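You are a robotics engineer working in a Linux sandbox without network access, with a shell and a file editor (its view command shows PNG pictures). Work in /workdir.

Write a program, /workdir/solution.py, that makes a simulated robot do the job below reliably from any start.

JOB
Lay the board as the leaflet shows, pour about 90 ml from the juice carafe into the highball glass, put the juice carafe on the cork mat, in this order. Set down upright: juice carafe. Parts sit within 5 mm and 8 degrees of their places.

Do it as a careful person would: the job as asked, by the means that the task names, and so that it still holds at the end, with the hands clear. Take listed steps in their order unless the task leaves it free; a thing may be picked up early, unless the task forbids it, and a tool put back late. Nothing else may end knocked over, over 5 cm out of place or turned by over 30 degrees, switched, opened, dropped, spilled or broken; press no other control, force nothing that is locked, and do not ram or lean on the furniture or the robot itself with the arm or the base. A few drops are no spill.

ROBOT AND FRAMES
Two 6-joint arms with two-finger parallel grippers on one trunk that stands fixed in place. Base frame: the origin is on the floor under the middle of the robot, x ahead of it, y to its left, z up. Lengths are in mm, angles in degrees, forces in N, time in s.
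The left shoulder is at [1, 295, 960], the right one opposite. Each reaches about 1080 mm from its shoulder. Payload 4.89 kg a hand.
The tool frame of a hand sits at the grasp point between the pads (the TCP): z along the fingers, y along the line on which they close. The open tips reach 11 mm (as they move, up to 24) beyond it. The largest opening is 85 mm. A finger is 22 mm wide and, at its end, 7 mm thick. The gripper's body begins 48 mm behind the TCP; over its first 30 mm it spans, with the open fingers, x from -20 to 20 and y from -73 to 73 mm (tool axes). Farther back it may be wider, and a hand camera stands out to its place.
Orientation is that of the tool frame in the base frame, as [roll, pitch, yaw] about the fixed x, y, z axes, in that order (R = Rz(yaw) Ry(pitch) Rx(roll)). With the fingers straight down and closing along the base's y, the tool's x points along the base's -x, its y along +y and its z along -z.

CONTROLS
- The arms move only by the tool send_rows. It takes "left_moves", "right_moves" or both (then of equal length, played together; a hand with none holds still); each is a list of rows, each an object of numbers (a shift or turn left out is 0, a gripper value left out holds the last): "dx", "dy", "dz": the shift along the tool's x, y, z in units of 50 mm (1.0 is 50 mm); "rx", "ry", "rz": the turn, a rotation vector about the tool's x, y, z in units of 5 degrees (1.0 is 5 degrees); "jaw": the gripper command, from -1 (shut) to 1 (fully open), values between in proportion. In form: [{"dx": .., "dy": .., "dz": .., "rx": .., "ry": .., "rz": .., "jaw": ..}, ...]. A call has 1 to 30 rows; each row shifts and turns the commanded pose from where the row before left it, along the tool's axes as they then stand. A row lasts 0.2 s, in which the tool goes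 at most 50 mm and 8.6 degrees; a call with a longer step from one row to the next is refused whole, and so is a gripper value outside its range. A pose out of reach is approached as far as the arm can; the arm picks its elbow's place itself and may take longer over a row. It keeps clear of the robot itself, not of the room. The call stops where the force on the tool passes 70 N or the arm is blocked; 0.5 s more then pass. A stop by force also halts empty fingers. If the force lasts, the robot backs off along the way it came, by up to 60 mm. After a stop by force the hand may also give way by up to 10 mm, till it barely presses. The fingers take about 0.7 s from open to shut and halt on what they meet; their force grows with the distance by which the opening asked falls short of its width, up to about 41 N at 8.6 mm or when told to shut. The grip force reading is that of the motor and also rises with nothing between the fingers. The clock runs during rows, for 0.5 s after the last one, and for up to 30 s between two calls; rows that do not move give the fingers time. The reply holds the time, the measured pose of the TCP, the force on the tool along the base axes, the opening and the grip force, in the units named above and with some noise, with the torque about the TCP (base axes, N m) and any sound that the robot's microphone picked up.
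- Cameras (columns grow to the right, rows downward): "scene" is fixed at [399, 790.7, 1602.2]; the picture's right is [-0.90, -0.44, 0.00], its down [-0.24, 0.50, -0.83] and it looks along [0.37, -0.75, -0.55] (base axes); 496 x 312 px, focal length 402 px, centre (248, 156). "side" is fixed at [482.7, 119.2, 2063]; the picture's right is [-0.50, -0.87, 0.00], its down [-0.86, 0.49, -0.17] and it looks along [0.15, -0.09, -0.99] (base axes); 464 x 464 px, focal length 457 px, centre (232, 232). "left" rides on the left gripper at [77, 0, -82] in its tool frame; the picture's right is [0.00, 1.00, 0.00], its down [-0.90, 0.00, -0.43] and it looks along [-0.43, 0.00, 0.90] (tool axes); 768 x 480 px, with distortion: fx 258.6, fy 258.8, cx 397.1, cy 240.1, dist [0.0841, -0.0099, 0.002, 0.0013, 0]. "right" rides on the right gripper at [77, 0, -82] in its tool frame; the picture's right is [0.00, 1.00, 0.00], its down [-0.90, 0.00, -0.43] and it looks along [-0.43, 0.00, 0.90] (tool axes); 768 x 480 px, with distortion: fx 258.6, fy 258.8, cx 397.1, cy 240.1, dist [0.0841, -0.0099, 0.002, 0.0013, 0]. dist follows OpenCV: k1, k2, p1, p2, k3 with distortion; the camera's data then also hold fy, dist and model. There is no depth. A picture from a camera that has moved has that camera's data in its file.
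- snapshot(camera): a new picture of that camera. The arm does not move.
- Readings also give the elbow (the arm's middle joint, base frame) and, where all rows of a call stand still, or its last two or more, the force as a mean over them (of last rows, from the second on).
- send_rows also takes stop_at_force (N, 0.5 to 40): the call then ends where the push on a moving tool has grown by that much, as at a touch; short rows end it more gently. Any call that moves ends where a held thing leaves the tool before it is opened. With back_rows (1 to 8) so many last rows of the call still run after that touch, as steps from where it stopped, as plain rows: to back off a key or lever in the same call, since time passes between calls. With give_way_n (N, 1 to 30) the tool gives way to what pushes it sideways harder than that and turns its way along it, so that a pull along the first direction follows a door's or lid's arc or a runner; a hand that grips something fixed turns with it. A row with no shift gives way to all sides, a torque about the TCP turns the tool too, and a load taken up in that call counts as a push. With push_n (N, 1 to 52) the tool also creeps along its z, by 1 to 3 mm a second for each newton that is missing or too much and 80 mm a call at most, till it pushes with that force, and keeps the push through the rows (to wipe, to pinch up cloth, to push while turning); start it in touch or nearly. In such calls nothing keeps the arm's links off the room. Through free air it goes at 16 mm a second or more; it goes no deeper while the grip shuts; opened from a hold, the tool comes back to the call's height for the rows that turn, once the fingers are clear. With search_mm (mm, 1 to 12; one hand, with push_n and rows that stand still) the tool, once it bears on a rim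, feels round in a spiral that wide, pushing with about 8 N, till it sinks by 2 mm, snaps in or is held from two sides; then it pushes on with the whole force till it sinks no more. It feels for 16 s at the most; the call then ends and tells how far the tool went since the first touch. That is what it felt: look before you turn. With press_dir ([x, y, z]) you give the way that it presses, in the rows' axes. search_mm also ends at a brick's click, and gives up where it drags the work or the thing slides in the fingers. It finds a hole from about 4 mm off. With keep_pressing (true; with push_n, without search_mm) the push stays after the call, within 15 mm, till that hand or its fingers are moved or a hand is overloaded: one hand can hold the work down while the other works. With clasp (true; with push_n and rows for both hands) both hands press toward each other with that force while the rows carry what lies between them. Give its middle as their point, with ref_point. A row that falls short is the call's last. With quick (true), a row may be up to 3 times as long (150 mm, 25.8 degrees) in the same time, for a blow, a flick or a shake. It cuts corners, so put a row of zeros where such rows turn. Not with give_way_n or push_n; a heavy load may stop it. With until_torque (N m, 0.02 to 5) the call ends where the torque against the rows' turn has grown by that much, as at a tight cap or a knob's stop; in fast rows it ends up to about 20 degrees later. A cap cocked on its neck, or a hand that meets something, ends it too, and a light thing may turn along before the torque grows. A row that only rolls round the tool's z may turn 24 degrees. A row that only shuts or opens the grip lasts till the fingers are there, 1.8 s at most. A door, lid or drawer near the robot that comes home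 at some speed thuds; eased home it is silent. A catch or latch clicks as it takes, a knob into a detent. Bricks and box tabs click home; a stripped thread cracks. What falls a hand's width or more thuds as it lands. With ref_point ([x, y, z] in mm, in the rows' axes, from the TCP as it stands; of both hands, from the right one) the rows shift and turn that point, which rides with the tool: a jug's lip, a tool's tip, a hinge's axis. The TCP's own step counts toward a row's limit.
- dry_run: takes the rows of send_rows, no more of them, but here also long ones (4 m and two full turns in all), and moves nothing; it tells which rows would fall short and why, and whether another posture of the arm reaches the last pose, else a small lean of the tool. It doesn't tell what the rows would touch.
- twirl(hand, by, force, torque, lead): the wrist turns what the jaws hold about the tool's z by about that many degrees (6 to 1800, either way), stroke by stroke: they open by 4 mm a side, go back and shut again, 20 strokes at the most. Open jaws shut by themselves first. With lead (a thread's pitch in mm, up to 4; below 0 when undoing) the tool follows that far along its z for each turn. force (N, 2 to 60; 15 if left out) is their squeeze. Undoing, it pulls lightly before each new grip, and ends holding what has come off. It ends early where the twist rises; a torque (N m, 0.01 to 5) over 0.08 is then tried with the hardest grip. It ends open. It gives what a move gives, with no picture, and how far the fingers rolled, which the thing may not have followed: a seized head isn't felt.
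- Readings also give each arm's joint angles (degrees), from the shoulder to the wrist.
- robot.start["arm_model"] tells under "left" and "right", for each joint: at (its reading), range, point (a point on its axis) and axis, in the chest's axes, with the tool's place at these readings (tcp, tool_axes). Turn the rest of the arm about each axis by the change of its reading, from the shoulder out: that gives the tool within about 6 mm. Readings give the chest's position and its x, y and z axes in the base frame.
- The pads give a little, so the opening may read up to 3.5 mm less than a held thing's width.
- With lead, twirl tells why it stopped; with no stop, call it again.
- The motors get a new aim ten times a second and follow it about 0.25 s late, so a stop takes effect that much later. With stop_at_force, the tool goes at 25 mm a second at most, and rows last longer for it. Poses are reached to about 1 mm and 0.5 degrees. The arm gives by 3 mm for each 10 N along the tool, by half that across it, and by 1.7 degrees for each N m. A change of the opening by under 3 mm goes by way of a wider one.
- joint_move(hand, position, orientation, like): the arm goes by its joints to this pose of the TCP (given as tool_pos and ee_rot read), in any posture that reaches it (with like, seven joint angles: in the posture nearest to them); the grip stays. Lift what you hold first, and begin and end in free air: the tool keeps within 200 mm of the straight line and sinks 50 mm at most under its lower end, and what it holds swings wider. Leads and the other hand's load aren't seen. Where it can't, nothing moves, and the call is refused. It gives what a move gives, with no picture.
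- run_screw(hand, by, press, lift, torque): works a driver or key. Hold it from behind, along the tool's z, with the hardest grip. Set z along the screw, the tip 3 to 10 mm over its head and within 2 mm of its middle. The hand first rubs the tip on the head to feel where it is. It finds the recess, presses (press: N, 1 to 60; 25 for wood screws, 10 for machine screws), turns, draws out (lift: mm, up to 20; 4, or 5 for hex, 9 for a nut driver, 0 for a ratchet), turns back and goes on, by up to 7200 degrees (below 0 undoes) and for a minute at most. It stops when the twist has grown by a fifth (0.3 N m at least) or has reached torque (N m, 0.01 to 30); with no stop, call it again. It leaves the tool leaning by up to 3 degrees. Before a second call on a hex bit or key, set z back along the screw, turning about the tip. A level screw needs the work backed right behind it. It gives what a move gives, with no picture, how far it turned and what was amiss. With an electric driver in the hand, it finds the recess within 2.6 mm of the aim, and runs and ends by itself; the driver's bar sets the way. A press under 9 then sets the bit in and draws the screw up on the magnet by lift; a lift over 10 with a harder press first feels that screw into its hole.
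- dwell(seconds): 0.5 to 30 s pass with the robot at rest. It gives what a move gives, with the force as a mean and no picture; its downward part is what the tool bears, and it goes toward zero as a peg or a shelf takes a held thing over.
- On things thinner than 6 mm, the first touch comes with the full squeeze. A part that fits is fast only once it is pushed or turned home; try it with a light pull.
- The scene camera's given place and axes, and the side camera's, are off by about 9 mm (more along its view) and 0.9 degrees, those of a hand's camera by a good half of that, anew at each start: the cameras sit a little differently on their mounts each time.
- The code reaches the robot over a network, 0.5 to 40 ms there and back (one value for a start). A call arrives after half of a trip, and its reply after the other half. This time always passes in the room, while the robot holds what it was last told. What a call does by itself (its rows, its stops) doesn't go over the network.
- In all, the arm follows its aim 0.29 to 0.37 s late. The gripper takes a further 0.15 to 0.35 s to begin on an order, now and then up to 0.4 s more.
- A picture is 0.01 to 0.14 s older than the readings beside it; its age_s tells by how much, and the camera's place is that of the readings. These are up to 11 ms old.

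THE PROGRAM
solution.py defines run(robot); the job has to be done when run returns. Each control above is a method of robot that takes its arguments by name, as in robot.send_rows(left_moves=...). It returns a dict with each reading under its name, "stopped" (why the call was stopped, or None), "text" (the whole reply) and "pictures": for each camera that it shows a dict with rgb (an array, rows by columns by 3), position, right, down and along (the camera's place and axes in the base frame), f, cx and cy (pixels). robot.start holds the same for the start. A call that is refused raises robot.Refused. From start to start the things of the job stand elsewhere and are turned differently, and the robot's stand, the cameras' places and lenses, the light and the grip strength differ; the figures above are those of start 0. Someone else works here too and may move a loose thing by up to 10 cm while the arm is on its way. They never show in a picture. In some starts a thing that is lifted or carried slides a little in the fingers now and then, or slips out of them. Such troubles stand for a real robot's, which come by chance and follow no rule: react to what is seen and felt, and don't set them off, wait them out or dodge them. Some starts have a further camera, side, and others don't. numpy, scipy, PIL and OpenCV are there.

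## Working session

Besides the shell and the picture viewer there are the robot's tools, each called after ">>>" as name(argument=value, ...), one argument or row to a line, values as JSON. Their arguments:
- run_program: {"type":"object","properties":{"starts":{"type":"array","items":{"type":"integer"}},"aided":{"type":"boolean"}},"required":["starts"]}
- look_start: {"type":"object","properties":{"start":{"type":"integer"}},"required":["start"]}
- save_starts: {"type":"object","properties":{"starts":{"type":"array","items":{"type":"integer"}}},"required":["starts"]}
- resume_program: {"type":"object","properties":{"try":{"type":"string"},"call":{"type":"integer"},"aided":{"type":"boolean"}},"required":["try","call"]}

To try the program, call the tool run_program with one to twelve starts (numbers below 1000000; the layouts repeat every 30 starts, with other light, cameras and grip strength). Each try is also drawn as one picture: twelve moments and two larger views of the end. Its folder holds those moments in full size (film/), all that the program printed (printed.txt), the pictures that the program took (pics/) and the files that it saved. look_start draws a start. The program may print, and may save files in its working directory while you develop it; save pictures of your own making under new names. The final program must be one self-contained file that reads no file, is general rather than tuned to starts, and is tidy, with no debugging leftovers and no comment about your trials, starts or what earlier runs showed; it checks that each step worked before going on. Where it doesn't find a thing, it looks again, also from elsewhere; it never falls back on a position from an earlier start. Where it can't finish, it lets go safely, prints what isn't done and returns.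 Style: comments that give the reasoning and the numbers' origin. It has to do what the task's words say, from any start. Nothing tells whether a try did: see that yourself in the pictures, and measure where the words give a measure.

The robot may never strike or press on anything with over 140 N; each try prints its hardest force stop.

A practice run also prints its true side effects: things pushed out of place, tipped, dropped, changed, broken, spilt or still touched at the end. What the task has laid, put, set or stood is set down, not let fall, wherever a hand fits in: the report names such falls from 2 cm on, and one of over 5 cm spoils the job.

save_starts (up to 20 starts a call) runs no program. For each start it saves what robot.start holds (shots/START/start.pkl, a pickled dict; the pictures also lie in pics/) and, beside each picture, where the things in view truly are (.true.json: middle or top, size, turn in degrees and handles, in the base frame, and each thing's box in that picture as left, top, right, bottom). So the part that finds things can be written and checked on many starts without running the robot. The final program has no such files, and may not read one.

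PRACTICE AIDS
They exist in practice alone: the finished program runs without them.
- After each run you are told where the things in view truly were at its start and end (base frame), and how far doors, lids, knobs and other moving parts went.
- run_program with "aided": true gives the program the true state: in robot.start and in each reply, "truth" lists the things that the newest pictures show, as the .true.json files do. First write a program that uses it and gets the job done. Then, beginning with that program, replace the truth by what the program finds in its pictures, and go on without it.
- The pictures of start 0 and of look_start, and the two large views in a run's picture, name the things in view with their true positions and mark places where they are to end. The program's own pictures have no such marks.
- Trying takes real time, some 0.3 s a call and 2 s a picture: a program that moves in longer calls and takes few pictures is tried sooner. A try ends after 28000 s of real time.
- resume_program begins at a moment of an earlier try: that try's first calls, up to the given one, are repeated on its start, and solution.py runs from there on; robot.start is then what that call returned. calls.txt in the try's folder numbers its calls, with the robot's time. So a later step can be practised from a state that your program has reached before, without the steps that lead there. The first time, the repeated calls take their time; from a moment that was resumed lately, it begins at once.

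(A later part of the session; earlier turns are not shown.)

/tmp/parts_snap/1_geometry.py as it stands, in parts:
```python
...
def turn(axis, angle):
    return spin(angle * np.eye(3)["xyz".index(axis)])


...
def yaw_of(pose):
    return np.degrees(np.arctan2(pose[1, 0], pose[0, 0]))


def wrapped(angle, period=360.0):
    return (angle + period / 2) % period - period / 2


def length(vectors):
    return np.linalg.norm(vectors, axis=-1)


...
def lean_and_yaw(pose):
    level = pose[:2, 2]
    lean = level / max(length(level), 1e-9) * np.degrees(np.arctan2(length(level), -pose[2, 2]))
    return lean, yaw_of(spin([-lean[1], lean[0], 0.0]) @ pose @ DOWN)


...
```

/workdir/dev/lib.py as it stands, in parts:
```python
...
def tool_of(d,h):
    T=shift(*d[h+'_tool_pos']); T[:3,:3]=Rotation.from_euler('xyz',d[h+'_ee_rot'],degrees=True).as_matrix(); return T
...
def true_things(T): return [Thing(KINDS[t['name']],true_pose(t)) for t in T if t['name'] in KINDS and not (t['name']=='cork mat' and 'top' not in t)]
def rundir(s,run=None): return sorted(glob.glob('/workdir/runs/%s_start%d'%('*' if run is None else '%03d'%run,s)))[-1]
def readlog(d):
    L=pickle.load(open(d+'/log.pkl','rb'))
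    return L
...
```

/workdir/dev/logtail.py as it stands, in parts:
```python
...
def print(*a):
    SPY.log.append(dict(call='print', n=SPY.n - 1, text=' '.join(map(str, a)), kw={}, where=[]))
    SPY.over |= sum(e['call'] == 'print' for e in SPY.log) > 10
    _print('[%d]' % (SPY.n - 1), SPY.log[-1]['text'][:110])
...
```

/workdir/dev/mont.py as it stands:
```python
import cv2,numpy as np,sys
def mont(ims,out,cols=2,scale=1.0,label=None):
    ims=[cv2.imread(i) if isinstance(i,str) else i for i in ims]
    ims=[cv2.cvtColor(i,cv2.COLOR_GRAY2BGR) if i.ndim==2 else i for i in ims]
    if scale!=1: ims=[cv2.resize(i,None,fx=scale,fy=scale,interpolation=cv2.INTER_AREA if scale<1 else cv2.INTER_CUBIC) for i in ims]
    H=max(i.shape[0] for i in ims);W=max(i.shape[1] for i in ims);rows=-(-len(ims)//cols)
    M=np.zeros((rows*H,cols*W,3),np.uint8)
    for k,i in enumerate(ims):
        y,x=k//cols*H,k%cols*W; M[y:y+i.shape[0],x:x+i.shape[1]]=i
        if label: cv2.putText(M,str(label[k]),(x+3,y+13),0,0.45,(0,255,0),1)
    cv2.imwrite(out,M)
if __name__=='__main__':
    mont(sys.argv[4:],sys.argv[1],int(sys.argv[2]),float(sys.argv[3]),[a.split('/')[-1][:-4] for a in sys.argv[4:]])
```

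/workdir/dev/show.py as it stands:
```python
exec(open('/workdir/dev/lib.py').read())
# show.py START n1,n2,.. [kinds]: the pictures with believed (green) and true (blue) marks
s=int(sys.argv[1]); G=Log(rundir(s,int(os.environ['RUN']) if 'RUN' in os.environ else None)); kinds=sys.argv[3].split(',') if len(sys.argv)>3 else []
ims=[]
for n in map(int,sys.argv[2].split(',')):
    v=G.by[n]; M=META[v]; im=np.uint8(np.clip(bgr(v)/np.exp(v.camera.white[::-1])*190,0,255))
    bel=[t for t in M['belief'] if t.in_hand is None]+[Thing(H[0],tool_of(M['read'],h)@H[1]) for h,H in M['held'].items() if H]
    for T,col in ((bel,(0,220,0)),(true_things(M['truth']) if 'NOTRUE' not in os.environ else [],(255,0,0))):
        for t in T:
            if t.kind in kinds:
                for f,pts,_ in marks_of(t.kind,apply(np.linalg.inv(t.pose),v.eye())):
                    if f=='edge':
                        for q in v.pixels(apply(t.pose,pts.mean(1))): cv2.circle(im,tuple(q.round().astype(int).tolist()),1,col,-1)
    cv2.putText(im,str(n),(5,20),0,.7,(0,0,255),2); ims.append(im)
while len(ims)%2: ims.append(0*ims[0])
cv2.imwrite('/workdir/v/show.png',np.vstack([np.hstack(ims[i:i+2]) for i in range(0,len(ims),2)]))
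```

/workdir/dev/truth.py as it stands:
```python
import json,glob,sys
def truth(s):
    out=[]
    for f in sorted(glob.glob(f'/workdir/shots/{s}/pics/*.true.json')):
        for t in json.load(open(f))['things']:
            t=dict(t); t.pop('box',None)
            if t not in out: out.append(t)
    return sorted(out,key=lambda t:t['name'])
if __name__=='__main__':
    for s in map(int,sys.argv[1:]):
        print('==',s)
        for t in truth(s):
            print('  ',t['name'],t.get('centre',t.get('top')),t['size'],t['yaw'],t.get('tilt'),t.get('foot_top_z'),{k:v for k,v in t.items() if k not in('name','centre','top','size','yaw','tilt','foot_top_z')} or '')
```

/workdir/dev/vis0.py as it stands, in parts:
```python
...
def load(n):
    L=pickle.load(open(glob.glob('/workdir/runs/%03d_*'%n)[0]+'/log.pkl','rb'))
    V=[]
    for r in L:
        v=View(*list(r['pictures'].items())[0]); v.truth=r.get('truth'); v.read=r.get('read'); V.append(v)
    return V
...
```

```bash
cd /workdir && cat dev/trace.py && python3 dev/trace.py 259 150 190 wedge; cat dev/parts/2_things.py; cat dev/parts/7_planning.py
```

```text
exec(open('/workdir/dev/lib.py').read())
s=int(sys.argv[1]); a,b=int(sys.argv[2]),int(sys.argv[3]); kinds=sys.argv[4].split(',') if len(sys.argv)>4 else []
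L=readlog(rundir(s,int(os.environ['RUN']) if 'RUN' in os.environ else None)); h='left'
for e in L:
    if e['call']=='print':
        if a<=e['n']<=b: print('   >>',e['text'])
        continue
    for H in HANDS:
        if H+'_moves' in e['kw'] or e['kw'].get('camera')==H: h=H
    if not a<=e['n']<=b: continue
    o='%d %s '%(e['n'],'/'.join(w for w in e['where'] if w not in('<module>','run','work','send','follow','step','_run_code','_run_module_code','run_path','_run_module_as_main','call'))[-34:])
    if e['call']=='snapshot':
        o+='SNAP'
        for t in true_things(e.get('truth',[])):
            if t.kind in kinds and (t.kind!='cube' or apart(t.pose,P)<120): o+=' %s%s y%.0f'%(t.kind,t.pose[:3,3].round(1),yaw_of(t.pose))
    elif h+'_tool_pos' in e:
        P=tool_of(e,h); ly=lean_and_yaw(P)
        o+='%s%s t%.0f %s l%.0f y%.0f w%.1f g%.0f F%s'%(h[0].upper(),e['kw'].get(h+'_moves',''),e['time'],P[:3,3].round(1),length(ly[0]),ly[1],e[h+'_width'],e[h+'_gripper_force'],np.round(e[h+'_ft_force'],1))
        if e.get('stopped'): o+=' STOP '+e['stopped'][:70]
        if e.get('heard'): o+=' HEARD %s'%e['heard']
    print(' '.join(o.split()))
150 advance/fetch/pick/go/move L24 t331 [ 880.6 183.3 1034.8] l0 y-44 w66.4 g0 F[-0.1 -0.3 -0.4]
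151 advance/fetch/pick/snap/rest L1 t332 [ 880.6 183.4 1034.8] l0 y-44 w66.4 g0 F[-0.6 -1.1 0.1]
152 advance/fetch/pick/snap SNAP wedge[903.8 162.3 945.4] y48
153 advance/fetch/pick/move L2 t335 [ 880.2 182.3 1025.6] l0 y-46 w66.4 g0 F[-0.5 -0.5 -0.3]
154 advance/fetch/pick/take/feel L20 t340 [881. 182. 964.5] l0 y-46 w65.7 g0 F[-0.1 0.2 0.2]
155 advance/fetch/pick/take/jaws L1 t341 [880.9 181.9 965. ] l0 y-46 w55.2 g12 F[0.8 0.3 1.4]
156 advance/fetch/pick/take/rest L1 t342 [880.9 181.9 965. ] l0 y-46 w55.2 g12 F[-0.3 -0.4 1.6]
157 advance/fetch/pick/move L10 t345 [ 880.2 181.9 1021. ] l0 y-46 w55.2 g12 F[ 0.2 0.2 -0.4]
158 vance/hand_over/carry_over/go/move L30 t347 [ 845.8 193.5 1061.9] l0 y-45 w49.9 g0 F[ 1.5 0.6 -1.7] STOP stopped in row 6 (left hand): the held thing left the tool; the comman
   >> Once more: the left arm stopped on its way: stopped in row 6 (left hand): the held thing left the tool; the commanded pose is now the measured one.
159 rest L4 t348 [ 845.9 191.8 1063.4] l0 y-46 w49.9 g0 F[ 0.4 0.3 -0.1]
160 catch_up/let_go/jaws L1 t350 [ 845.9 191.8 1063.5] l0 y-46 w65.1 g0 F[0.3 0.5 0. ]
161 catch_up/let_go/move L1 t350 [ 845.9 191.8 1063.5] l0 y-46 w65.1 g0 F[-0.2 0. 0.2]
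162 p/search/review/look_round/go/move L10 t353 [ 826.4 205. 1299. ] l25 y-30 w65.1 g0 F[-0.6 0.7 0.1]
163 search/review/look_round/snap/rest L1 t354 [ 826.5 205. 1298.9] l25 y-30 w65.1 g0 F[-0.8 0.6 0.1]
164 h_up/search/review/look_round/snap SNAP wedge[901.6 176.1 954.4] y70
165 p/search/review/look_round/go/move L12 t357 [ 758.1 148.1 1247.7] l25 y30 w65.1 g0 F[ 0.6 0.4 -0.9]
166 search/review/look_round/snap/rest L1 t358 [ 758.2 148.2 1247.6] l25 y30 w65.1 g0 F[-0.3 -0.4 -0.1]
167 h_up/search/review/look_round/snap SNAP wedge[901.6 176.1 954.4] y70
168 p/search/review/look_round/go/move L12 t362 [ 916.6 364.2 1222.9] l25 y-30 w65.1 g0 F[-0.9 0.5 -0.1]
169 search/review/look_round/snap/rest L1 t362 [ 916.6 364.1 1223. ] l25 y-30 w65.1 g0 F[ 0.6 -0.2 0.5]
170 h_up/search/review/look_round/snap SNAP wedge[901.6 176.1 954.4] y70
171 advance/fetch/pick/go/move L30 t377 [ 880.1 183.5 1035.2] l12 y160 w65.1 g0 F[ 0.8 -0.5 -0.7]
172 advance/fetch/pick/snap/rest L1 t378 [ 880.1 183.6 1035.3] l12 y160 w65.1 g0 F[-0.1 -0.2 0. ]
173 advance/fetch/pick/snap SNAP wedge[901.6 176.1 954.4] y70
174 m/search/review/look_round/go/move L23 t384 [ 823.6 246.1 1078.7] l6 y5 w65.1 g0 F[-0.2 -0.2 -0.1]
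175 m/search/review/look_round/go/move L23 t389 [ 767.2 308. 1119.2] l0 y-150 w65.1 g0 F[ 0.3 0. -0.1]
176 search/review/look_round/snap/rest L1 t390 [ 767.2 307.9 1119.1] l0 y-150 w65.1 g0 F[-0.6 0.8 0.3]
177 firm/search/review/look_round/snap SNAP wedge[901.6 176.1 954.4] y70
178 m/search/review/look_round/go/move L23 t396 [ 881.9 178. 1200.9] l25 y0 w65.1 g0 F[ 0.1 0.7 -0.2]
179 search/review/look_round/snap/rest L1 t396 [ 881.9 178. 1200.9] l25 y0 w65.1 g0 F[ 0.4 0.4 -0.3]
180 firm/search/review/look_round/snap SNAP wedge[901.6 176.1 954.4] y70
181 m/search/review/look_round/go/move L9 t399 [ 880.1 -1.3 1128.8] l25 y0 w65.1 g0 F[ 0.1 -0.9 -0.4]
182 search/review/look_round/snap/rest L1 t400 [ 880.2 -1.1 1128.8] l25 y0 w65.1 g0 F[-0.2 0.4 0. ]
183 firm/search/review/look_round/snap SNAP wedge[901.6 176.1 954.4] y70
   >> Once more: the wedge did not show where it had been.
184 rest L4 t406 [ 880.1 -1.1 1128.9] l25 y0 w65.1 g0 F[-0.4 0.3 0.3]
185 advance/fetch/make_way/pick/jaws L1 t408 [ 880.2 -1. 1128.9] l25 y0 w68.1 g0 F[ 0.3 0.9 -0.1]
186 dvance/fetch/make_way/pick/go/move L9 t411 [ 854.5 201.5 1058.6] l0 y-15 w68.1 g0 F[-0.2 0.6 -0.6]
187 ance/fetch/make_way/pick/snap/rest L1 t412 [ 854.6 201.4 1058.3] l0 y-15 w68.1 g0 F[-0.2 -0.4 0. ]
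188 advance/fetch/make_way/pick/snap SNAP wedge[901.6 176.1 954.4] y70
189 advance/fetch/make_way/pick/move L2 t414 [ 854.1 202.8 1051.1] l0 y-15 w68.1 g0 F[-0.3 0.1 -0.1]
190 ance/fetch/make_way/pick/take/feel L20 t419 [854.8 204.2 991.2] l0 y-15 w68.1 g0 F[-0.9 0.4 0.1]


# ---------------------------------------------------------------- the things' shapes
# A thing's frame sits under its middle, x along its length (the carafe's: toward the spout).
# The straw's sits at its centre, the wedge's on its straight edge with z toward the peel,
# and the leaflet's under its front edge with x pointing to its back.

def ring(radius, z, count=48, centre=(0.0, 0.0)):
    around = np.arange(count) * 360.0 / count
    return np.c_[radius * cos(around) + centre[0], radius * sin(around) + centre[1], z + 0 * around]


def corners(size):
    return np.array(list(product((-0.5, 0.5), (-0.5, 0.5), (0.0, 1.0)))) * size


def block(size, frame=np.eye(4)):
    """A function that gives the distance from a box standing on the frame's origin."""
    into, half = np.linalg.inv(frame @ shift(z=size[2] / 2)), np.array(size) / 2
    return lambda points: length(np.maximum(np.abs(apply(into, points)) - half, 0))


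def tube(radius, height, wall=2.0):
    """A function that gives the distance from an upright tube."""
    return lambda points: np.hypot(
        np.maximum(np.abs(length(points[..., :2]) - radius + wall / 2) - wall / 2, 0),
        np.maximum(points[..., 2] - height, 0))


BLOCKS = {                       # what is made of boxes: the size and the frame of each
    "board": [(BOARD, shift())], "mat": [(MAT, shift())], "cube": [([CUBE] * 3, shift())],
    "rest": [((*REST[:2], 8.0), shift())] + [((12.0, *REST[1:]), shift(x)) for x in (-50, 50)],
    "pan": [((5.0, *PAN[1:]), turn("z", a) @ shift(PAN[0] / 2 - 2.5)) for a in range(0, 360, 90)],
    "leaflet": [((60.0, *LEAFLET), turn("y", LEAFLET_LEAN) @ shift(30.0)),
                ((130.0, LEAFLET[0], 110.0), shift(130.0))],
}
PARTS = {                        # the convex pieces of each thing, as points on their surface
    "wedge": [np.array([(WEDGE[0] / 2 * cos(a), WEDGE[2] * sin(a) * cos(b), WEDGE[2] * sin(a) * sin(b))
                        for a in range(0, 181, 12)
                        for b in np.linspace(WEDGE_LYING, 180 - WEDGE_LYING, 4)])],
    "straw": [np.vstack([ring(STRAW_R, x, 6)[:, ::-1]
                         for x in np.linspace(-0.5, 0.5, 11) * STRAW_LENGTH])],
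    **{kind: [np.vstack([ring(radius, z, 16) for z in np.linspace(0, height, 2 + int(height // 30))])]
       for kind, (radius, height) in ROUND.items()},
    **{kind: [apply(frame, corners(size)) for size, frame in boxes] for kind, boxes in BLOCKS.items()},
}
SURFACE = {kind: np.vstack(parts) for kind, parts in PARTS.items()}
FACES = {kind: [np.unique(ConvexHull(part).equations.round(4), axis=0) for part in parts]
         for kind, parts in PARTS.items()}
SOLIDS = {
    "wedge": [block(WEDGE)],
    "straw": [block((STRAW_LENGTH, 2 * STRAW_R, 2 * STRAW_R), shift(z=-STRAW_R))],
    **{kind: [tube(*size)] for kind, size in ROUND.items()},
    **{kind: [block(*box) for box in boxes] for kind, boxes in BLOCKS.items()},
}


class Thing:
    """A thing as last seen; while it is held, in_hand is its pose in the tool frame."""

    def __init__(self, kind, pose, in_hand=None):
        self.kind, self.pose, self.in_hand = kind, pose, in_hand
        self.just_found = False

    def surface(self):
        return apply(self.pose, SURFACE[self.kind])

    def local(self, points):
        return apply(np.linalg.inv(self.pose), points)

    def distance(self, points):
        return np.min([solid(self.local(points)) for solid in SOLIDS[self.kind]], 0)

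    def hides(self, points, eye, beyond=0.0):
        """Whether it is in the line from the eye to each point, or within that much beyond."""
        eye, hidden = self.local(eye), np.zeros(len(points), bool)
        far = length(self.local(points) - eye)
        ways = (self.local(points) - eye) / far[:, None]
        for part, faces in zip(PARTS[self.kind], FACES[self.kind]):
            middle = part.mean(0) - eye
            close = middle @ middle - (ways @ middle) ** 2 < (length(part - part.mean(0)).max() + 4) ** 2
            closing = ways[close] @ faces[:, :3].T + 1e-9
            at = (2.0 - faces[:, :3] @ eye - faces[:, 3]) / closing      # each face, 2 mm farther out
            enters = np.where(closing < 0, at, 0).max(1)
            leaves = np.where(closing > 0, at, np.inf).min(1)
            hidden[close] |= enters < np.minimum(leaves, far[close] + beyond)
        return hidden


# ---------------------------------------------------------------- choosing a grip

# width: what the fingers read on the thing; before, squeeze, after: the openings asked on the way
# in, to hold (about 5 N for each mm short) and to let go; height: where the pads take it; below:
# how far under that they may reach; lift: what takes it clear of the board, the pan or a rim.
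Hold = namedtuple("Hold", "width before squeeze after height below lift tilts")
HOLDS = {
    "glass": Hold(58.8, 85, 0, 76, 123, 20, 40, (0, -15, 15, -30, 30, -45, 45)),
    "carafe": Hold(57.8, 85, 0, 78, 119, 20, 40, (0, -30, 30, -45, 45)),
    "ramekin": Hold(50.8, 70, 0, 62, 22, 14, 40, (0, -15, 15, -30, 30, -45, 45)),
    "cup": Hold(53.5, 68, 0, 64, 34, 8, 10, (0, -15, 15, -30, 30, -45, 45)),
    "cube": Hold(27.9, 48, 23, 33, 20, 9, 42, (0, -10, 15, 30, 42, -38, -50, -58)),
    "wedge": Hold(21.9, 38, 16.5, 32, 28.5, 8.5, 40, (0, -15, 15, -30, 30, -40, 40)),
    "lying wedge": Hold(54.4, 66, 50.5, 65, 2.0, 1.5, 55, (0, -12, 12)),
    "straw": Hold(7.6, 22, 3, 16, 0, 6.5, 40, (0, -10, 10, -20, 20)),
    "lying straw": Hold(7.6, 24, 3, 16, 0, 3.2, 40, (0, -8, 8)),
}
STAND_OFF = 70.0                 # from here the camera sees the thing past the fingertips
CAMERA_ON_TOOL = (77.0, 0.0, -82.0)
TIGHT = 2.0                      # a plan that costs more is worth a detour
Grip = namedtuple("Grip", "hold pose cost")     # the tool's pose in the thing's frame
Plan = namedtuple("Plan", "cost hand grip symmetry goal")


def is_lying(kind, pose):
    """Whether the wedge is on its side, or the straw off its rest."""
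    if kind == "straw":
        return abs(pose[2, 3] - COUNTER - STRAW_ON_REST) > 0.5
    return kind == "wedge" and pose[2, 2] < 0.7


def pinch(hold, tilt):
    """The tool over a point that its pads are to take, tilted about the line they close on."""
    off_middle = np.clip(tilt / 8, -4, 4) * (hold.below < 10)      # toward the pads' lower corner
    depth = (hold.below - (PAD_HALF - abs(off_middle)) * sin(abs(tilt))) / cos(tilt)
    return leaning((tilt, 0), 0) @ shift(-off_middle, 0, depth - tip_reach(hold.width))


@lru_cache(maxsize=None)
def grips_of(kind, lying=False):
    hold = HOLDS["lying " * lying + kind]
    if kind == "straw":         # off its middle, the knuckles pass the glass more easily
        frames = [(shift(x), abs(x) / 100) for x in (0, -14, 14, -28, 28) + (-52, 52, -76, 76) * lying]
    elif lying:                 # by its two tips, or up to 20 degrees askew: farther round it slips
        frames = [(turn("x", WEDGE_LYING) @ turn("z", askew) @ placed(askew / 16, y, hold.height, yaw), cost)
                  for askew, y, cost in ((0, 3, 0), (0, 8, 0.6), (-20, 5, 0.9), (20, 5, 0.9))
                  for yaw in (90, -90)]
    elif kind == "carafe":      # no pad may lie on the spout
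        frames = [(placed(0, 0, hold.height, yaw + back), (yaw / 120) ** 2)
                  for yaw in (0, -20, 20, -40, 40, -56, 56) for back in (0, 180)]
    elif kind == "cube":        # off its middle if it stands against something
        frames = [(shift(x, 0, hold.height), abs(x) / 12) for x in (0, -6, 6)]
    elif kind == "wedge":       # higher up if the fingertips must keep over the board
        frames = [(shift(z=hold.height + z), z / 4) for z in (0, 4)]
    else:
        frames = [(shift(z=hold.height), 0)]
    return [Grip(hold, frame @ pinch(hold, tilt), cost + 0.3 * (tilt / max(hold.tilts)) ** 2)
            for frame, cost in frames for tilt in hold.tilts]


def symmetries(kind, lying=False):
    """The turns by which a grip may go round a thing, each with its cost."""
    if kind == "straw":
        return [(turn("z", yaw) @ turn("x", roll), 1 - cos(roll)) for yaw in (0, 180)
                for roll in ((0,) if lying else range(-36, 37, 6))]
    if kind == "cube":          # ice is slippery: the shutting pads turn it square to themselves
        return [(turn("z", yaw + askew), (askew / 32) ** 2) for yaw in range(0, 360, 90)
                for askew in range(-32, 33, 8)]
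    step = 360 if lying else {"carafe": 360, "wedge": 180}.get(kind, 15)
    return [(turn("z", yaw), 0.0) for yaw in range(0, 360, step)]


def backed(pose, distance=STAND_OFF):
    return pose @ shift(z=-distance)


def cheapest(plans, count):
    return sorted(plans, key=lambda plan: plan[0])[:count]


class Planner:
    """Chooses hand and grip. A destination is a function of both that lists (cost, goal)."""

    def __init__(self, room):
        self.room = room
        self.within_both = np.mean(list(room.arms.base.values()), 0)[:2] + (500, 0)    # arms' easy reach

    def in_and_out(self, hand, tools, opening, lift, near, things):
        """The cost of coming to each tool pose along the fingers, and of rising from it."""
        tools = np.reshape(tools, (-1, 4, 4))
        costs = self.room.crowding(hand, tools, opening, None, near, things)
        fits = costs < np.inf
        passed = ([backed(tools[fits], back) for back in (15, 35, STAND_OFF)]
                  + [raised(tools[fits], part * lift) for part in (0.5, 1)])
        on_way = self.room.crowding(hand, passed, opening, None, near, things)
        costs[fits] = np.maximum(costs[fits], on_way.reshape(len(passed), -1).max(0))
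        return costs

    def reaching(self, hand, thing, pose, tools, hold):
        """The cost of taking the thing from a pose, with the tool at each of these."""
        there, others = Thing(thing.kind, pose), self.room.besides(thing)
        under = [each for each in others
                 if each.kind in ("board", "mat") and ground(pose[:3, 3], [each]) > COUNTER]
        costs = self.in_and_out(hand, tools, hold.before, hold.lift, [there, *under], [there, *others])
        # Nothing else may be between the fingers when they shut.
        shut = self.room.crowding(hand, tools, hold.width, None, under, others)
        return np.where(shut < np.inf, costs, np.inf)

    def takes(self, thing, pose):
        """All ways to take the thing from a pose, as plans without a goal."""
        lying = bool(is_lying(thing.kind, pose))
        ways = list(product(grips_of(thing.kind, lying), symmetries(thing.kind, lying)))
        tools = [pose @ symmetry @ grip.pose for grip, (symmetry, _) in ways]
        return [Plan(cost + grip.cost + askew, hand, grip, symmetry, None) for hand in HANDS
                for cost, (grip, (symmetry, askew))
                in zip(self.reaching(hand, thing, pose, tools, ways[0][0].hold), ways) if cost < np.inf]

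    def onto(self, thing, goals, near=()):
        """The destination that sets the thing down at any one of the goals."""
        def destination(hand, grip):
            costs = self.in_and_out(hand, np.array(goals) @ grip.pose, grip.hold.after, grip.hold.lift,
                                    near, self.room.besides(thing))
            return [(cost, goal) for cost, goal in zip(costs, goals) if cost < np.inf]
        return destination

    def direct(self, thing, pose, destination, known=None):
        """The best plan for one hand to take the thing from this pose to the destination."""
        known, plans, others = {} if known is None else known, [], self.room.besides(thing)
        for plan in self.takes(thing, pose):
            key, yaw = (plan.hand, id(plan.grip)), yaw_of(pose @ plan.symmetry)
            if key not in known:
                known[key] = [(cost, goal, yaw_of(goal)) for cost, goal in destination(plan.hand, plan.grip)]
            options = [(plan.cost + cost + abs(wrapped(there - yaw)) / 900, goal) for cost, goal, there in known[key]]
            plans += [plan._replace(cost=cost, goal=goal) for cost, goal in cheapest(options, 2)]

        def hidden(plan):       # the part of the thing that the camera could not see on the way in
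            eye = apply(backed(pose @ plan.symmetry @ plan.grip.pose), CAMERA_ON_TOOL)
            points = apply(raised(pose, 3), SURFACE[thing.kind])
            return np.any([each.hides(points, eye) for each in others], 0).mean()

        for _, plan in cheapest([(plan.cost + hidden(plan), plan) for plan in cheapest(plans, 40)], 12):
            load, hold = Thing(thing.kind, pose, np.linalg.inv(plan.grip.pose)), plan.grip.hold
            ends = [raised(end @ plan.grip.pose, hold.lift) for end in (pose @ plan.symmetry, plan.goal)]
            if self.room.route(plan.hand, *ends, hold.width, load, others, alone=True):
                return plan
        return None

    def free_spots(self, thing, attitude, toward, count, yaws=range(0, 360, 30)):
        """Poses on bare counter, in roomy spots near a point, where the thing could wait."""
        spots, bare = self.room.bare
        space = np.min([bare] + [each.distance(spots) for each in self.room.besides(thing)], 0)
        space -= min(length(SURFACE[thing.kind][:, :2]).max(), 45)
        worth = np.where(space > 22, np.minimum(space, 70) - length(spots[:, :2] - toward) / 4, -np.inf)
        rest = raised(attitude, -apply(attitude, SURFACE[thing.kind])[:, 2].min())
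        poses = []
        for _ in range(count):
            spot = spots[worth.argmax()]
            if worth.max() > -np.inf and ground(spot, self.room.things) == COUNTER:
                poses += [placed(*spot, yaw) @ rest for yaw in yaws]
            worth[length(spots - spot) < 110] = -np.inf

        def fits(pose):         # the straw is longer than the spot is wide
            points = apply(pose, SURFACE[thing.kind])
            return (bare[length(points[:, None, :2] - spots[:, :2]).argmin(1)].min() > 20 and
                    min(each.distance(points).min() for each in self.room.besides(thing)) > 15)
        return [pose for pose in poses if fits(pose)]

    def waiting_spots(self, thing, destination):
        """Poses before the robot from which the thing could go on, each with that cost."""
        attitude = turn("z", -yaw_of(thing.pose)) @ spin(turn_of(thing.pose))
        spots = self.free_spots(thing, attitude, self.within_both, 4)
        known, distinct = {}, SYMMETRY.get(thing.kind, 30)
        onward = [(self.direct(thing, spot, destination, known), spot)
                  for spot in spots if (yaw_of(spot) + 1) % 360 < distinct]
        return [(plan.cost, spot) for plan, spot in onward if plan]

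    def halfway(self, thing, spots):
        """The best plan that leaves the thing at one of the waiting spots; its cost is the whole way's."""
        def destination(hand, grip):
            turns = [turn("z", yaw) for yaw in range(0, 360, SYMMETRY.get(thing.kind, 30))]
            goals = [(onward, spot @ each) for onward, spot in spots for each in turns]
            costs = self.in_and_out(hand, [goal @ grip.pose for _, goal in goals], grip.hold.after,
                                    grip.hold.lift, (), self.room.besides(thing))
            return [(cost + onward, goal) for cost, (onward, goal) in zip(costs, goals) if cost < np.inf]
        return self.direct(thing, thing.pose, destination)

    def out_of_the_way(self, neighbour, hindrance):
        """The plan that moves a neighbour, unturned, to where it adds least to a cost.

        The cup goes only 38 mm, since it is to stay within 50 mm of its place."""
        here, others, options = neighbour.pose, self.room.besides(neighbour), []
        if neighbour.kind == "cup":
            spots = [shift(*aside) @ here for aside in ring(38, 0, 16)]
        else:
            spots = self.free_spots(neighbour, spin(turn_of(here)), self.within_both, 5, yaws=(0,))
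        for spot in spots:
            neighbour.pose = spot
            gap = min(each.distance(neighbour.surface()).min() for each in others)
            if gap > 6:
                options.append((hindrance() + 6 / gap, spot))
        neighbour.pose = here
        plans = []
        for (rest, spot), plan in product(cheapest(options, 4), cheapest(self.takes(neighbour, here), 30)):
            plans += [plan._replace(cost=plan.cost + cost + rest, goal=goal) for cost, goal
                      in self.onto(neighbour, [spot @ plan.symmetry])(plan.hand, plan.grip)]
        return min(plans, key=lambda plan: plan.cost, default=None)
```

```bash
cd /workdir && for s in 242 244 246 263 264 267; do echo == $s; python3 dev/trace.py $s 100 260 wedge | grep -E "w5[3-6]\.[0-9] g[1-9]|STOP|>>" | grep -E "w5[3-6]|left the tool|>>|w49" | cut -c1-150 | head -14; done; python3 dev/show.py 259 164,173,177,180 wedge
```

```text
== 242
156 advance/fetch/pick/take/jaws L1 t348 [841.7 81.9 965.3] l0 y89 w54.5 g15 F[ 0.1 -0.1 -0.6]
157 advance/fetch/pick/take/rest L1 t349 [841.7 81.9 965.3] l0 y89 w54.5 g15 F[-0.8 0.2 0.5]
158 advance/fetch/pick/move L10 t352 [ 840.8 80.9 1020.9] l0 y89 w54.5 g15 F[ 0.2 0. -0.7]
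159 vance/hand_over/carry_over/go/move L27 t358 [ 479.5 -39.3 1143.8] l40 y-70 w54.5 g15 F[-0.5 -0.4 -0.5]
160 er/carry_over/check_load/snap/rest L1 t359 [ 479.5 -39.3 1143.7] l40 y-70 w54.5 g15 F[ 0.3 0.3 -0.4]
== 244
156 advance/fetch/pick/take/jaws L1 t347 [823.5 162.3 965.7] l0 y-28 w54.2 g15 F[ 0. -0.9 0. ]
157 advance/fetch/pick/take/rest L1 t348 [823.5 162.3 965.7] l0 y-28 w54.2 g15 F[-0.2 0.5 -0.3]
158 advance/fetch/pick/move L10 t350 [ 823.1 162. 1020.7] l0 y-28 w54.2 g15 F[-0.2 0.1 -0.2]
159 vance/hand_over/carry_over/go/move L18 t355 [ 579.5 -40.3 1145. ] l40 y-70 w54.2 g15 F[ 0.8 -0.5 0.6]
160 er/carry_over/check_load/snap/rest L1 t356 [ 579.6 -40.2 1144.9] l40 y-70 w54.2 g15 F[-0.1 -0.6 0.2]
241 advance/fetch/pick/take/jaws L1 t507 [ 755.6 -121.3 1066.6] l30 y-36 w55.8 g42 F[-0.1 -0.2 -0.1]
242 advance/fetch/pick/take/rest L1 t508 [ 755.6 -121.4 1066.6] l30 y-36 w55.8 g42 F[ 0.4 1.1 -0.3]
243 advance/fetch/pick/move L8 t511 [ 755.6 -122.3 1105.6] l30 y-36 w55.8 g42 F[ 0.8 0.1 -4.1]
244 advance/pour/carry_over/go/move L16 t514 [ 725.1 -82.1 1135. ] l30 y42 w55.8 g42 F[ 0.9 -0.3 -3.2]
245 ur/carry_over/check_load/snap/rest L1 t515 [ 725.1 -82. 1135.1] l30 y42 w55.8 g42 F[-1. 0. -3.6]
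247 advance/pour/gauge/move L1 t519 [ 725. -81.5 1135.3] l30 y42 w55.8 g42 F[-0.4 0.3 -3.5]
248 advance/pour/gauge/rest L4 t520 [ 725.2 -81.5 1135.5] l30 y42 w55.8 g41 F[ 0.1 -1. -3. ]
249 ce/pour/gauge/check_load/snap/rest L1 t521 [ 725.2 -81.5 1135.5] l30 y42 w55.8 g42 F[-0.4 -0.4 -4.4]
251 advance/pour/gauge/move L9 t525 [ 725.6 -81.4 1135. ] l30 y24 w55.8 g41 F[-0.3 -0.8 -3.2]
== 246
160 advance/fetch/pick/move L10 t352 [884.7 179.5 969.8] l0 y23 w49.1 g0 F[0.5 0.3 0.1] STOP stopped in row 4 (left hand): the held thing left the too
   >> Once more: the left arm stopped on its way: stopped in row 4 (left hand): the held thing left the tool; the commanded pose is now the measured o
179 ance/fetch/make_way/pick/take/jaws L1 t392 [853. 151.7 993.1] l15 y120 w54.1 g38 F[0.4 0.2 0. ]
180 ance/fetch/make_way/pick/take/rest L1 t393 [853. 151.7 993.1] l15 y120 w54.1 g39 F[-1. -0.3 0.5]
181 advance/fetch/make_way/pick/move L3 t394 [ 852.5 151.5 1003.1] l15 y120 w54.1 g39 F[-0.3 -0.3 -1.5]
182 e_way/set_aside/carry_over/go/feel L13 t397 [ 853. 151. 1052.7] l15 y120 w54.1 g38 F[-0.8 0.4 -1.7]
183 e_way/set_aside/carry_over/go/move L7 t399 [ 813.5 151.3 1003.9] l15 y120 w54.1 g39 F[ 0.2 -0.5 -1.9]
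184 de/carry_over/check_load/snap/rest L1 t400 [ 813.5 151.3 1003.7] l15 y120 w54.1 g39 F[-1. 0.2 -2.5]
186 ance/fetch/make_way/set_aside/move L1 t401 [ 814.2 150.4 1004.1] l15 y120 w54.1 g39 F[-0.4 0.1 -2.1]
187 ance/fetch/make_way/set_aside/feel L15 t403 [814.5 151. 993.3] l15 y120 w54.1 g38 F[-0.1 0.3 -2. ] STOP stopped in row 10 (left hand): the force o
198 advance/fetch/pick/take/jaws L1 t428 [884.3 180.4 965.7] l0 y-3 w54.4 g17 F[ 0.2 -0.6 -0.4]
199 advance/fetch/pick/take/rest L1 t429 [884.3 180.4 965.7] l0 y-3 w54.4 g17 F[-0.2 -0.4 -0.2]
200 advance/fetch/pick/move L10 t432 [ 884. 180.4 1020.4] l0 y-3 w54.4 g17 F[ 1.2 -0.1 0.2]
201 vance/hand_over/carry_over/go/move L22 t438 [ 480.2 39.6 1144.7] l40 y-70 w54.4 g17 F[ 0.1 0.4 -0.4]
== 263
167 advance/fetch/pick/take/jaws L1 t370 [727.4 216. 965.6] l0 y-172 w53.9 g11 F[ 0. -0.5 0.7]
168 advance/fetch/pick/take/rest L1 t370 [727.4 216. 965.6] l0 y-172 w53.9 g11 F[-0.3 0.2 0.2]
169 advance/fetch/pick/move L10 t373 [ 727.5 215. 1021.9] l0 y-172 w53.9 g11 F[-0.6 0.1 -0.3]
170 vance/hand_over/carry_over/go/move L19 t377 [ 562.1 42.3 1105. ] l27 y-116 w50.0 g0 F[ 0.6 0.4 -2. ] STOP stopped in row 14 (left hand): the held 
   >> Once more: the left arm stopped on its way: stopped in row 14 (left hand): the held thing left the tool; the commanded pose is now the measured 
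189 advance/fetch/pick/take/jaws L1 t440 [554.5 23.8 967.3] l12 y-15 w53.1 g10 F[-0.5 0.2 0.2]
190 advance/fetch/pick/take/rest L1 t441 [554.5 23.9 967.3] l12 y-15 w53.1 g9 F[0.7 0.5 0.2]
191 advance/fetch/pick/move L10 t444 [ 554.9 23.4 1023. ] l12 y-15 w53.1 g9 F[-0.8 -0.2 0.6]
192 vance/hand_over/carry_over/go/move L21 t449 [ 480.8 -39.1 1145. ] l40 y-70 w53.1 g9 F[-0.1 0.2 0. ]
193 er/carry_over/check_load/snap/rest L1 t450 [ 480.7 -39.3 1145. ] l40 y-70 w53.1 g10 F[ 0.2 -0.9 -0.3]
   >> Once more: the fingers met something on their way round the wedge.
202 rest L4 t465 [ 481.2 -38.1 1144.2] l41 y-70 w53.1 g9 F[ 0. -0.2 -0.1]
203 _over/set_aside/carry_over/go/move L21 t472 [ 537.7 80.9 1143.8] l15 y-56 w50.3 g0 F[-1.1 -0.4 0.8] STOP stopped in row 9 (left hand): the held th
   >> Once more: the left arm stopped on its way: stopped in row 9 (left hand): the held thing left the tool; the commanded pose is now the measured o
== 264
155 advance/fetch/pick/take/jaws L1 t365 [860.2 167.9 966.5] l0 y-139 w54.4 g12 F[ 0.4 -0.2 0.4]
156 advance/fetch/pick/take/rest L1 t366 [860.2 167.9 966.5] l0 y-139 w54.4 g11 F[ 0. -0.3 -0.6]
157 advance/fetch/pick/move L10 t369 [ 859.3 167.5 1022.3] l0 y-139 w54.4 g12 F[-0.5 0.4 -0.7]
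158 vance/hand_over/carry_over/go/move L27 t375 [ 580.1 -39.5 1144.7] l40 y-90 w54.4 g12 F[-0.6 -0.6 -0.2]
159 er/carry_over/check_load/snap/rest L1 t376 [ 580.1 -39.4 1144.8] l40 y-90 w54.4 g12 F[ 0.3 0.7 -1. ]
   >> Once more: the glass did not show where it had been.
== 267
   >> Once more: the cube did not show where it had been.
   >> Once more: the wedge did not show where it had been.
204 advance/fetch/pick/take/jaws L1 t433 [850.7 55.7 967. ] l12 y-28 w54.5 g15 F[1.2 0.8 3.3]
205 advance/fetch/pick/take/rest L1 t434 [850.7 55.7 967. ] l12 y-28 w54.5 g15 F[0.7 1. 2.5]
206 advance/fetch/pick/move L10 t436 [ 851.1 54.8 1021.4] l12 y-28 w54.5 g14 F[-0.6 -0.8 -0.5]
207 vance/hand_over/carry_over/go/move L16 t441 [ 579.8 41.1 1144.4] l40 y-70 w54.5 g15 F[-1. 0. 0.9]
208 er/carry_over/check_load/snap/rest L1 t441 [ 579.9 41. 1144.3] l40 y-70 w54.5 g14 F[-0.7 0.1 -0.2]
   >> Once more: the ramekin did not show where it had been.
```

View /workdir/v/show.png

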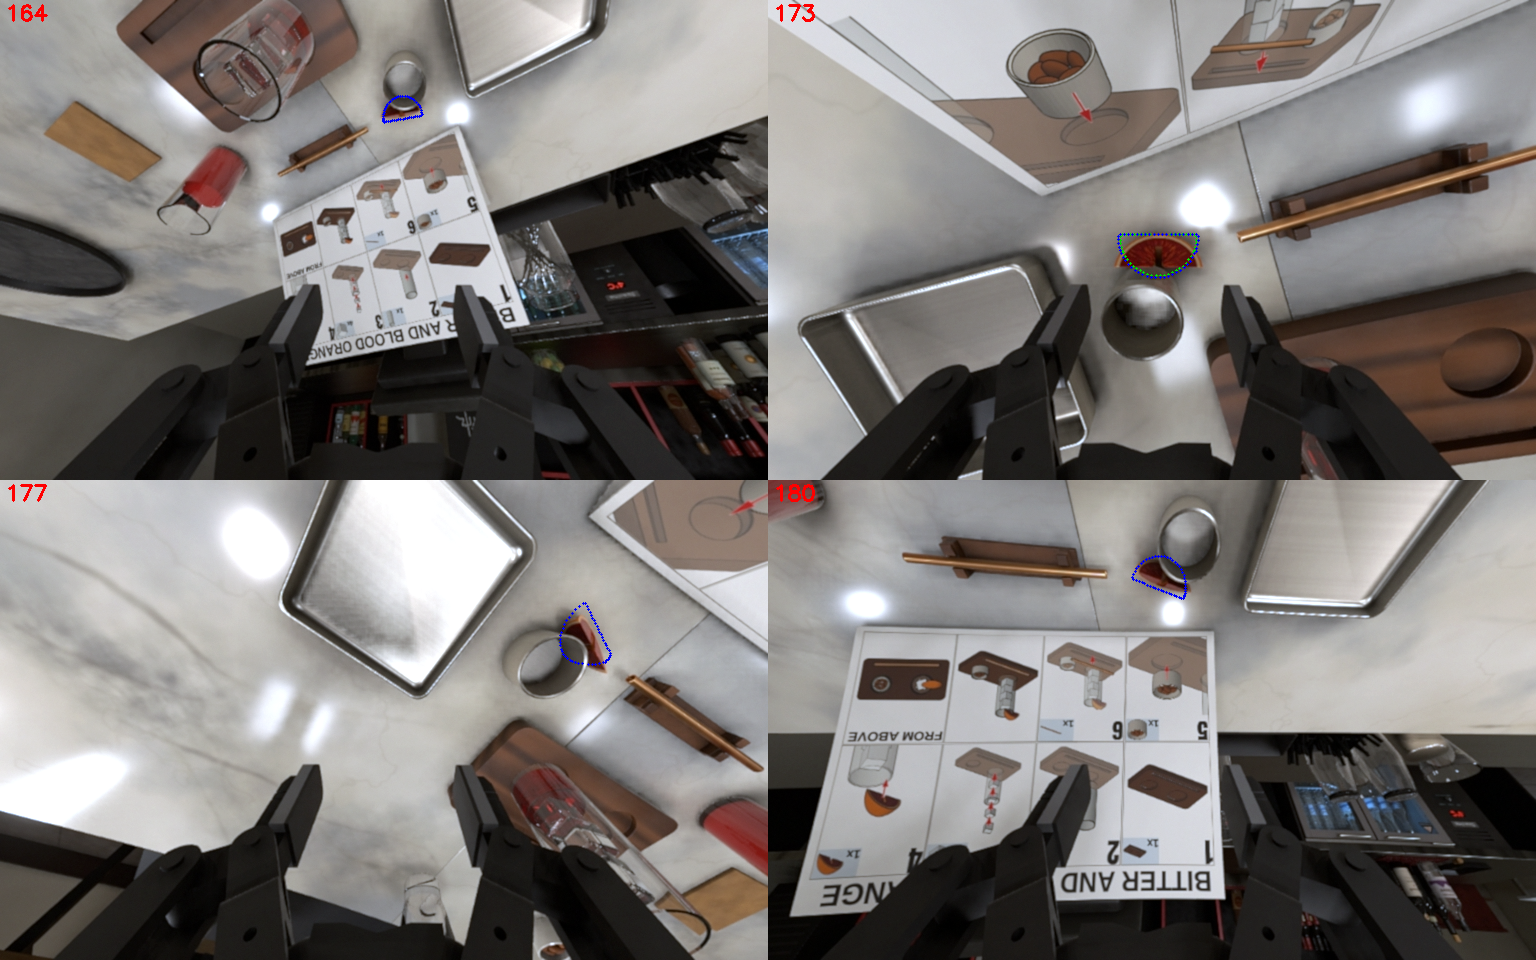

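```bash
cd /workdir && cat dev/lib.py | head -70; cat > dev/t_tips.py <<'E'
exec(open('/workdir/dev/lib.py').read())
import glob
for d in sorted(glob.glob('/workdir/runs/'+sys.argv[1])):
    if not os.path.exists(d+'/log.pkl'): continue
    try: L=readlog(d)
    except Exception as ex: continue
    W=None; k=0
    for i,e in enumerate(L):
        for t in e.get('truth') or []:
            if 'wedge' in t['name']: W=t
        if 'take' in e['where'] and 'jaws' in e['where'] and W is not None:
            h='left' if 'left_moves' in e['kw'] else 'right'
            P=tool_of(e,h)
            if P[2,3]<972 and 48<e[h+'_width']<58 and length(P[:2,3]-W['middle'][:2])<40:
                T=true_things([W])[0].pose; ly=lean_and_yaw(P)
                tip=P[:3,3]+P[:3,2]*(P[2,3]-945)/-P[2,2]
                off=turn('z',-yaw_of(T))[:3,:3]@(tip-T[:3,3])
                jaw=(e['rows'][h+'_moves'][0]['jaw']+1)*42.5 if 'rows' in e else 0
                out=''
                for f in L[i+1:i+16]:
                    if f['call']=='print': out='%d '%(f['n']-e['n'])+f['text'][11:95]; break
                print(d[-12:],e['n'],'askew %.0f off %s z %.1f lean %.0f jaw %.1f w %.1f g %.0f Fz %.1f'%(wrapped(ly[1]-yaw_of(T)-90,180),off[:2].round(1),P[2,3],length(ly[0]),jaw,e[h+'_width'],e[h+'_gripper_force'],e[h+'_ft_force'][2]),out.replace('the left arm stopped on its way: ',''))
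E
python3 dev/t_tips.py '0[12]*'
```

```text
import glob,sys,pickle,time,os
sys.path.insert(0,'/workdir/dev')
for _f in sorted(glob.glob('/workdir/dev/parts/*.py')): exec(compile(open(_f).read(),_f,'exec'))
np.set_printoptions(suppress=True,precision=2,linewidth=180)
from mont import mont
from truth import truth
KINDS={'serving board':'board','highball glass':'glass','large ice cube':'cube','notched orange wedge':'wedge','almond ramekin':'ramekin','copper straw':'straw','juice carafe':'carafe','cork mat':'mat','ice pan':'pan','rocks glass':'tumbler','garnish cup':'cup','straw rest':'rest','drink leaflet':'leaflet'}
def start(s): return pickle.load(open(f'/workdir/shots/{s}/start.pkl','rb'))
def tool_of(d,h):
    T=shift(*d[h+'_tool_pos']); T[:3,:3]=Rotation.from_euler('xyz',d[h+'_ee_rot'],degrees=True).as_matrix(); return T
def true_pose(t):
    k=KINDS.get(t['name']); c=np.array(t.get('centre',t.get('top')),float); yaw=t['yaw']
    if k=='mat': return placed(c[0],c[1],945,yaw)
    if k=='straw': return placed(*c,yaw)
    if k=='wedge': return placed(*c,yaw)@turn('x',-69 if t['tilt']>50 else 0)@shift(z=-15.5)
    if k=='leaflet': return placed(c[0],c[1],945,yaw+90)@shift(-98.6)
    if k=='carafe': yaw-=90
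    return placed(c[0],c[1],t['foot_top_z'][0],yaw)
def true_things(T): return [Thing(KINDS[t['name']],true_pose(t)) for t in T if t['name'] in KINDS and not (t['name']=='cork mat' and 'top' not in t)]
def rundir(s,run=None): return sorted(glob.glob('/workdir/runs/%s_start%d'%('*' if run is None else '%03d'%run,s)))[-1]
def readlog(d):
    L=pickle.load(open(d+'/log.pkl','rb'))
    return L
def dec(p): return dict(p,rgb=cv2.imdecode(p['rgb'],1))
class Log:
    def __init__(s,d,cal=True):
        s.dir=d; s.L=L=readlog(d); st=L[0]
        s.cams={n:Camera(dec(p),tool_of(st,n) if n in HANDS else None) for n,p in st['pictures'].items()}
        s.first=[View(s.cams[n],dec(p)) for n,p in st['pictures'].items()]
        a=work_area(s.first); s.area=a[np.minimum(length(a-[60,420,960]),length(a-[60,-420,960]))<REACH]
        s.views=[]; last=st; s.things=[]
        for e in L[1:]:
            if e['call']!='snapshot': last=e if 'left_width' in e else last; continue
            n,p=list(e['pictures'].items())[0]
            H=(e.get('held') or {}).get(n); load=H and Thing(H[0],None,H[1])
            v=View(s.cams[n],dec(p),tool_of(last,n) if n in HANDS else None,last.get(n+'_width',85.),load); s.views.append(v); META[v]=dict(name=n,read=last,truth=e.get('truth',[]),where=e['where'],n=e['n'],note=e.get('note'),held=e.get('held'),belief=[Thing(*b) for b in e.get('belief',[])],tool=tool_of(last,n) if n in HANDS else None)
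        s.by={META[v]['n']:v for v in s.views}
        s.survey=[]
        for v in s.views:
            if 'sweep' not in META[v]['where']: break
            s.survey.append(v)
        for T in [st.get('truth',[])]+[META[v]['truth'] for v in s.survey]:
            for t in true_things(T):
                if not any(o.kind==t.kind and apart(o.pose,t.pose)<10 for o in s.things): s.things.append(t)
        for h in HANDS:
            if any(v.camera is s.cams[h] for v in s.survey): s.cams[h].balance([v.rgb for v in s.survey if v.camera is s.cams[h]])
        s.flip=False
        if cal:
            f=d+'/cal.pkl'
            if not os.path.exists(f):
                r=calibrate(s.survey,s.area); pickle.dump(({h:s.cams[h].error for h in HANDS},r),open(f,'wb'))
            m,s.res=pickle.load(open(f,'rb'))
            for h in HANDS: s.cams[h].error=m[h]
            for t in s.things:
                if t.kind=='wedge' and t.pose[2,2]<.9:
                    c=apply(t.pose,(0,0,15.5)); alt=shift(*c)@turn('z',180)@shift(*-c)@t.pose
                    if fit('wedge',alt,s.survey,(),(.3,)).score>fit('wedge',t.pose,s.survey,(),(.3,)).score: t.pose=alt; s.flip=True
import weakref
META=weakref.WeakKeyDictionary()
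def bgr(v): return v.rgb[:,:,::-1].copy()
def err(kind,pose,true):
    d=pose[:3,3]-true[:3,3]; a=wrapped(yaw_of(pose)-yaw_of(true),180 if kind=='wedge' and true[2,2]>.9 else SYMMETRY[kind]) if kind in SYMMETRY else 0
    return np.r_[d,a]
SURV=(60,61,62,63,64,65,66,67,71,73,76,81)
def pmap(f,xs):
    import multiprocessing as mp
    cv2.setNumThreads(0)
    with mp.get_context('fork').Pool(2,maxtasksperchild=1) as p: return p.map(f,xs,1)

def overlay(v,kind,poses,size=240,mm=110):Traceback (most recent call last):
  File "/workdir/dev/t_tips.py", line 11, in <module>
    if 'take' in e['where'] and 'jaws' in e['where'] and W is not None:
                 ~^^^^^^^^^
KeyError: 'where'
```

```bash
cd /workdir && sed -i "s/if 'take' in e\['where'\] and 'jaws' in e\['where'\]/if ('take' in e.get('where',[]) or 'pick' in e.get('where',[])) and 'jaws' in e['where']/; s/W\['middle'\]/W['centre']/" dev/t_tips.py && python3 dev/t_tips.py '0[12]*'; python3 - <<'E'
import pickle
L=pickle.load(open('/workdir/runs/021_start259/log.pkl','rb'))
for e in L:
    if e['n'] in (152,173):
        for t in e.get('truth') or []:
            if 'wedge' in t['name']: print(t)
E
```

```text
/013_start62 352 askew 3 off [0.4 4.6] z 966.5 lean 0 jaw 0.0 w 55.5 g 4 Fz -0.2 
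/015_start64 160 askew -7 off [-0.   3.3] z 965.2 lean 0 jaw 53.5 w 55.7 g 4 Fz 1.0 
/016_start78 205 askew -0 off [0.4 0.1] z 968.3 lean 12 jaw 53.5 w 54.6 g 3 Fz 1.0 
/016_start78 224 askew -1 off [-0.   4.1] z 965.0 lean 0 jaw 53.5 w 56.0 g 6 Fz 2.7 
/016_start79 187 askew 0 off [ 0.6 25.7] z 965.0 lean 0 jaw 53.5 w 56.2 g 0 Fz 0.7 
/016_start83 172 askew 0 off [-0.2  1.6] z 965.6 lean 0 jaw 53.5 w 56.2 g 6 Fz 0.4 
/016_start83 190 askew -1 off [0.  2.3] z 965.2 lean 0 jaw 53.5 w 55.7 g 7 Fz -1.3 
/017_start87 157 askew -3 off [-0.2 23.5] z 967.1 lean 12 jaw 53.5 w 55.1 g 5 Fz -1.2 
/017_start92 180 askew -2 off [-0.1  3.1] z 964.6 lean 0 jaw 53.5 w 56.2 g 7 Fz 1.8 
018_start114 175 askew 1 off [-0.3 25.3] z 965.4 lean 0 jaw 53.5 w 55.0 g 4 Fz 3.1 
018_start124 167 askew 19 off [0.7 2.3] z 965.0 lean 0 jaw 53.5 w 55.1 g 4 Fz 1.0 
018_start126 178 askew 1 off [ 0.1 25.2] z 965.2 lean 0 jaw 53.5 w 56.0 g 6 Fz 2.3 
018_start139 154 askew 3 off [ 0.7 25.4] z 965.6 lean 0 jaw 53.5 w 55.6 g 6 Fz 0.3 
018_start143 159 askew 1 off [0.2 2.1] z 965.0 lean 0 jaw 53.5 w 55.5 g 6 Fz 2.3 
018_start143 177 askew 2 off [-0.1  1.8] z 965.4 lean 0 jaw 53.5 w 55.1 g 4 Fz -0.2 
021_start242 156 askew -2 off [0.5 3.4] z 965.3 lean 0 jaw 50.5 w 54.5 g 15 Fz -0.6 
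021_start244 156 askew -7 off [0.4 4.5] z 965.7 lean 0 jaw 50.5 w 54.2 g 15 Fz 0.0 
021_start246 158 askew 22 off [-0.6 24. ] z 966.5 lean 0 jaw 50.5 w 52.3 g 9 Fz 2.0 2 stopped in row 4 (left hand): the held thing left t
021_start246 198 askew -1 off [ 0.1 25.2] z 965.7 lean 0 jaw 50.5 w 54.4 g 17 Fz -0.4 5 the wedge has swung out of the other hand's reach.
021_start246 229 askew 0 off [ 0.3 24.9] z 965.8 lean 0 jaw 50.5 w 54.3 g 17 Fz 0.5 
021_start259 155 askew -4 off [ 0.3 30.8] z 965.0 lean 0 jaw 50.5 w 55.2 g 12 Fz 1.4 3 stopped in row 6 (left hand): the held thing left t
021_start263 167 askew 21 off [-0.7  4.6] z 965.6 lean 0 jaw 50.5 w 53.9 g 11 Fz 0.7 3 stopped in row 14 (left hand): the held thing left 
021_start263 189 askew 21 off [-0.4 25.5] z 967.3 lean 12 jaw 50.5 w 53.1 g 10 Fz 0.2 12 the fingers met something on their way round the wedge.
021_start263 222 askew 0 off [-0.3 26.3] z 968.1 lean 12 jaw 50.5 w 53.7 g 11 Fz 0.2 5 the wedge has swung out of the other hand's reach.
021_start263 253 askew -2 off [-0.1 25.5] z 965.2 lean 0 jaw 50.5 w 55.0 g 17 Fz 5.1 
021_start264 155 askew 3 off [ 0.2 26. ] z 966.5 lean 0 jaw 50.5 w 54.4 g 12 Fz 0.4 
021_start267 204 askew 1 off [ 0.5 22.9] z 967.0 lean 12 jaw 50.5 w 54.5 g 15 Fz 3.3 
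{'name': 'notched orange wedge', 'centre': [893.0, 172.0, 951.0], 'size': [58.0, 23.0, 31.0], 'yaw': 48.0, 'tilt': 69, 'foot_top_z': [935.0, 967.0]}
{'name': 'notched orange wedge', 'centre': [888.0, 181.0, 960.0], 'size': [58.0, 23.0, 31.0], 'yaw': 70.0, 'tilt': 169, 'foot_top_z': [943.0, 978.0]}
```

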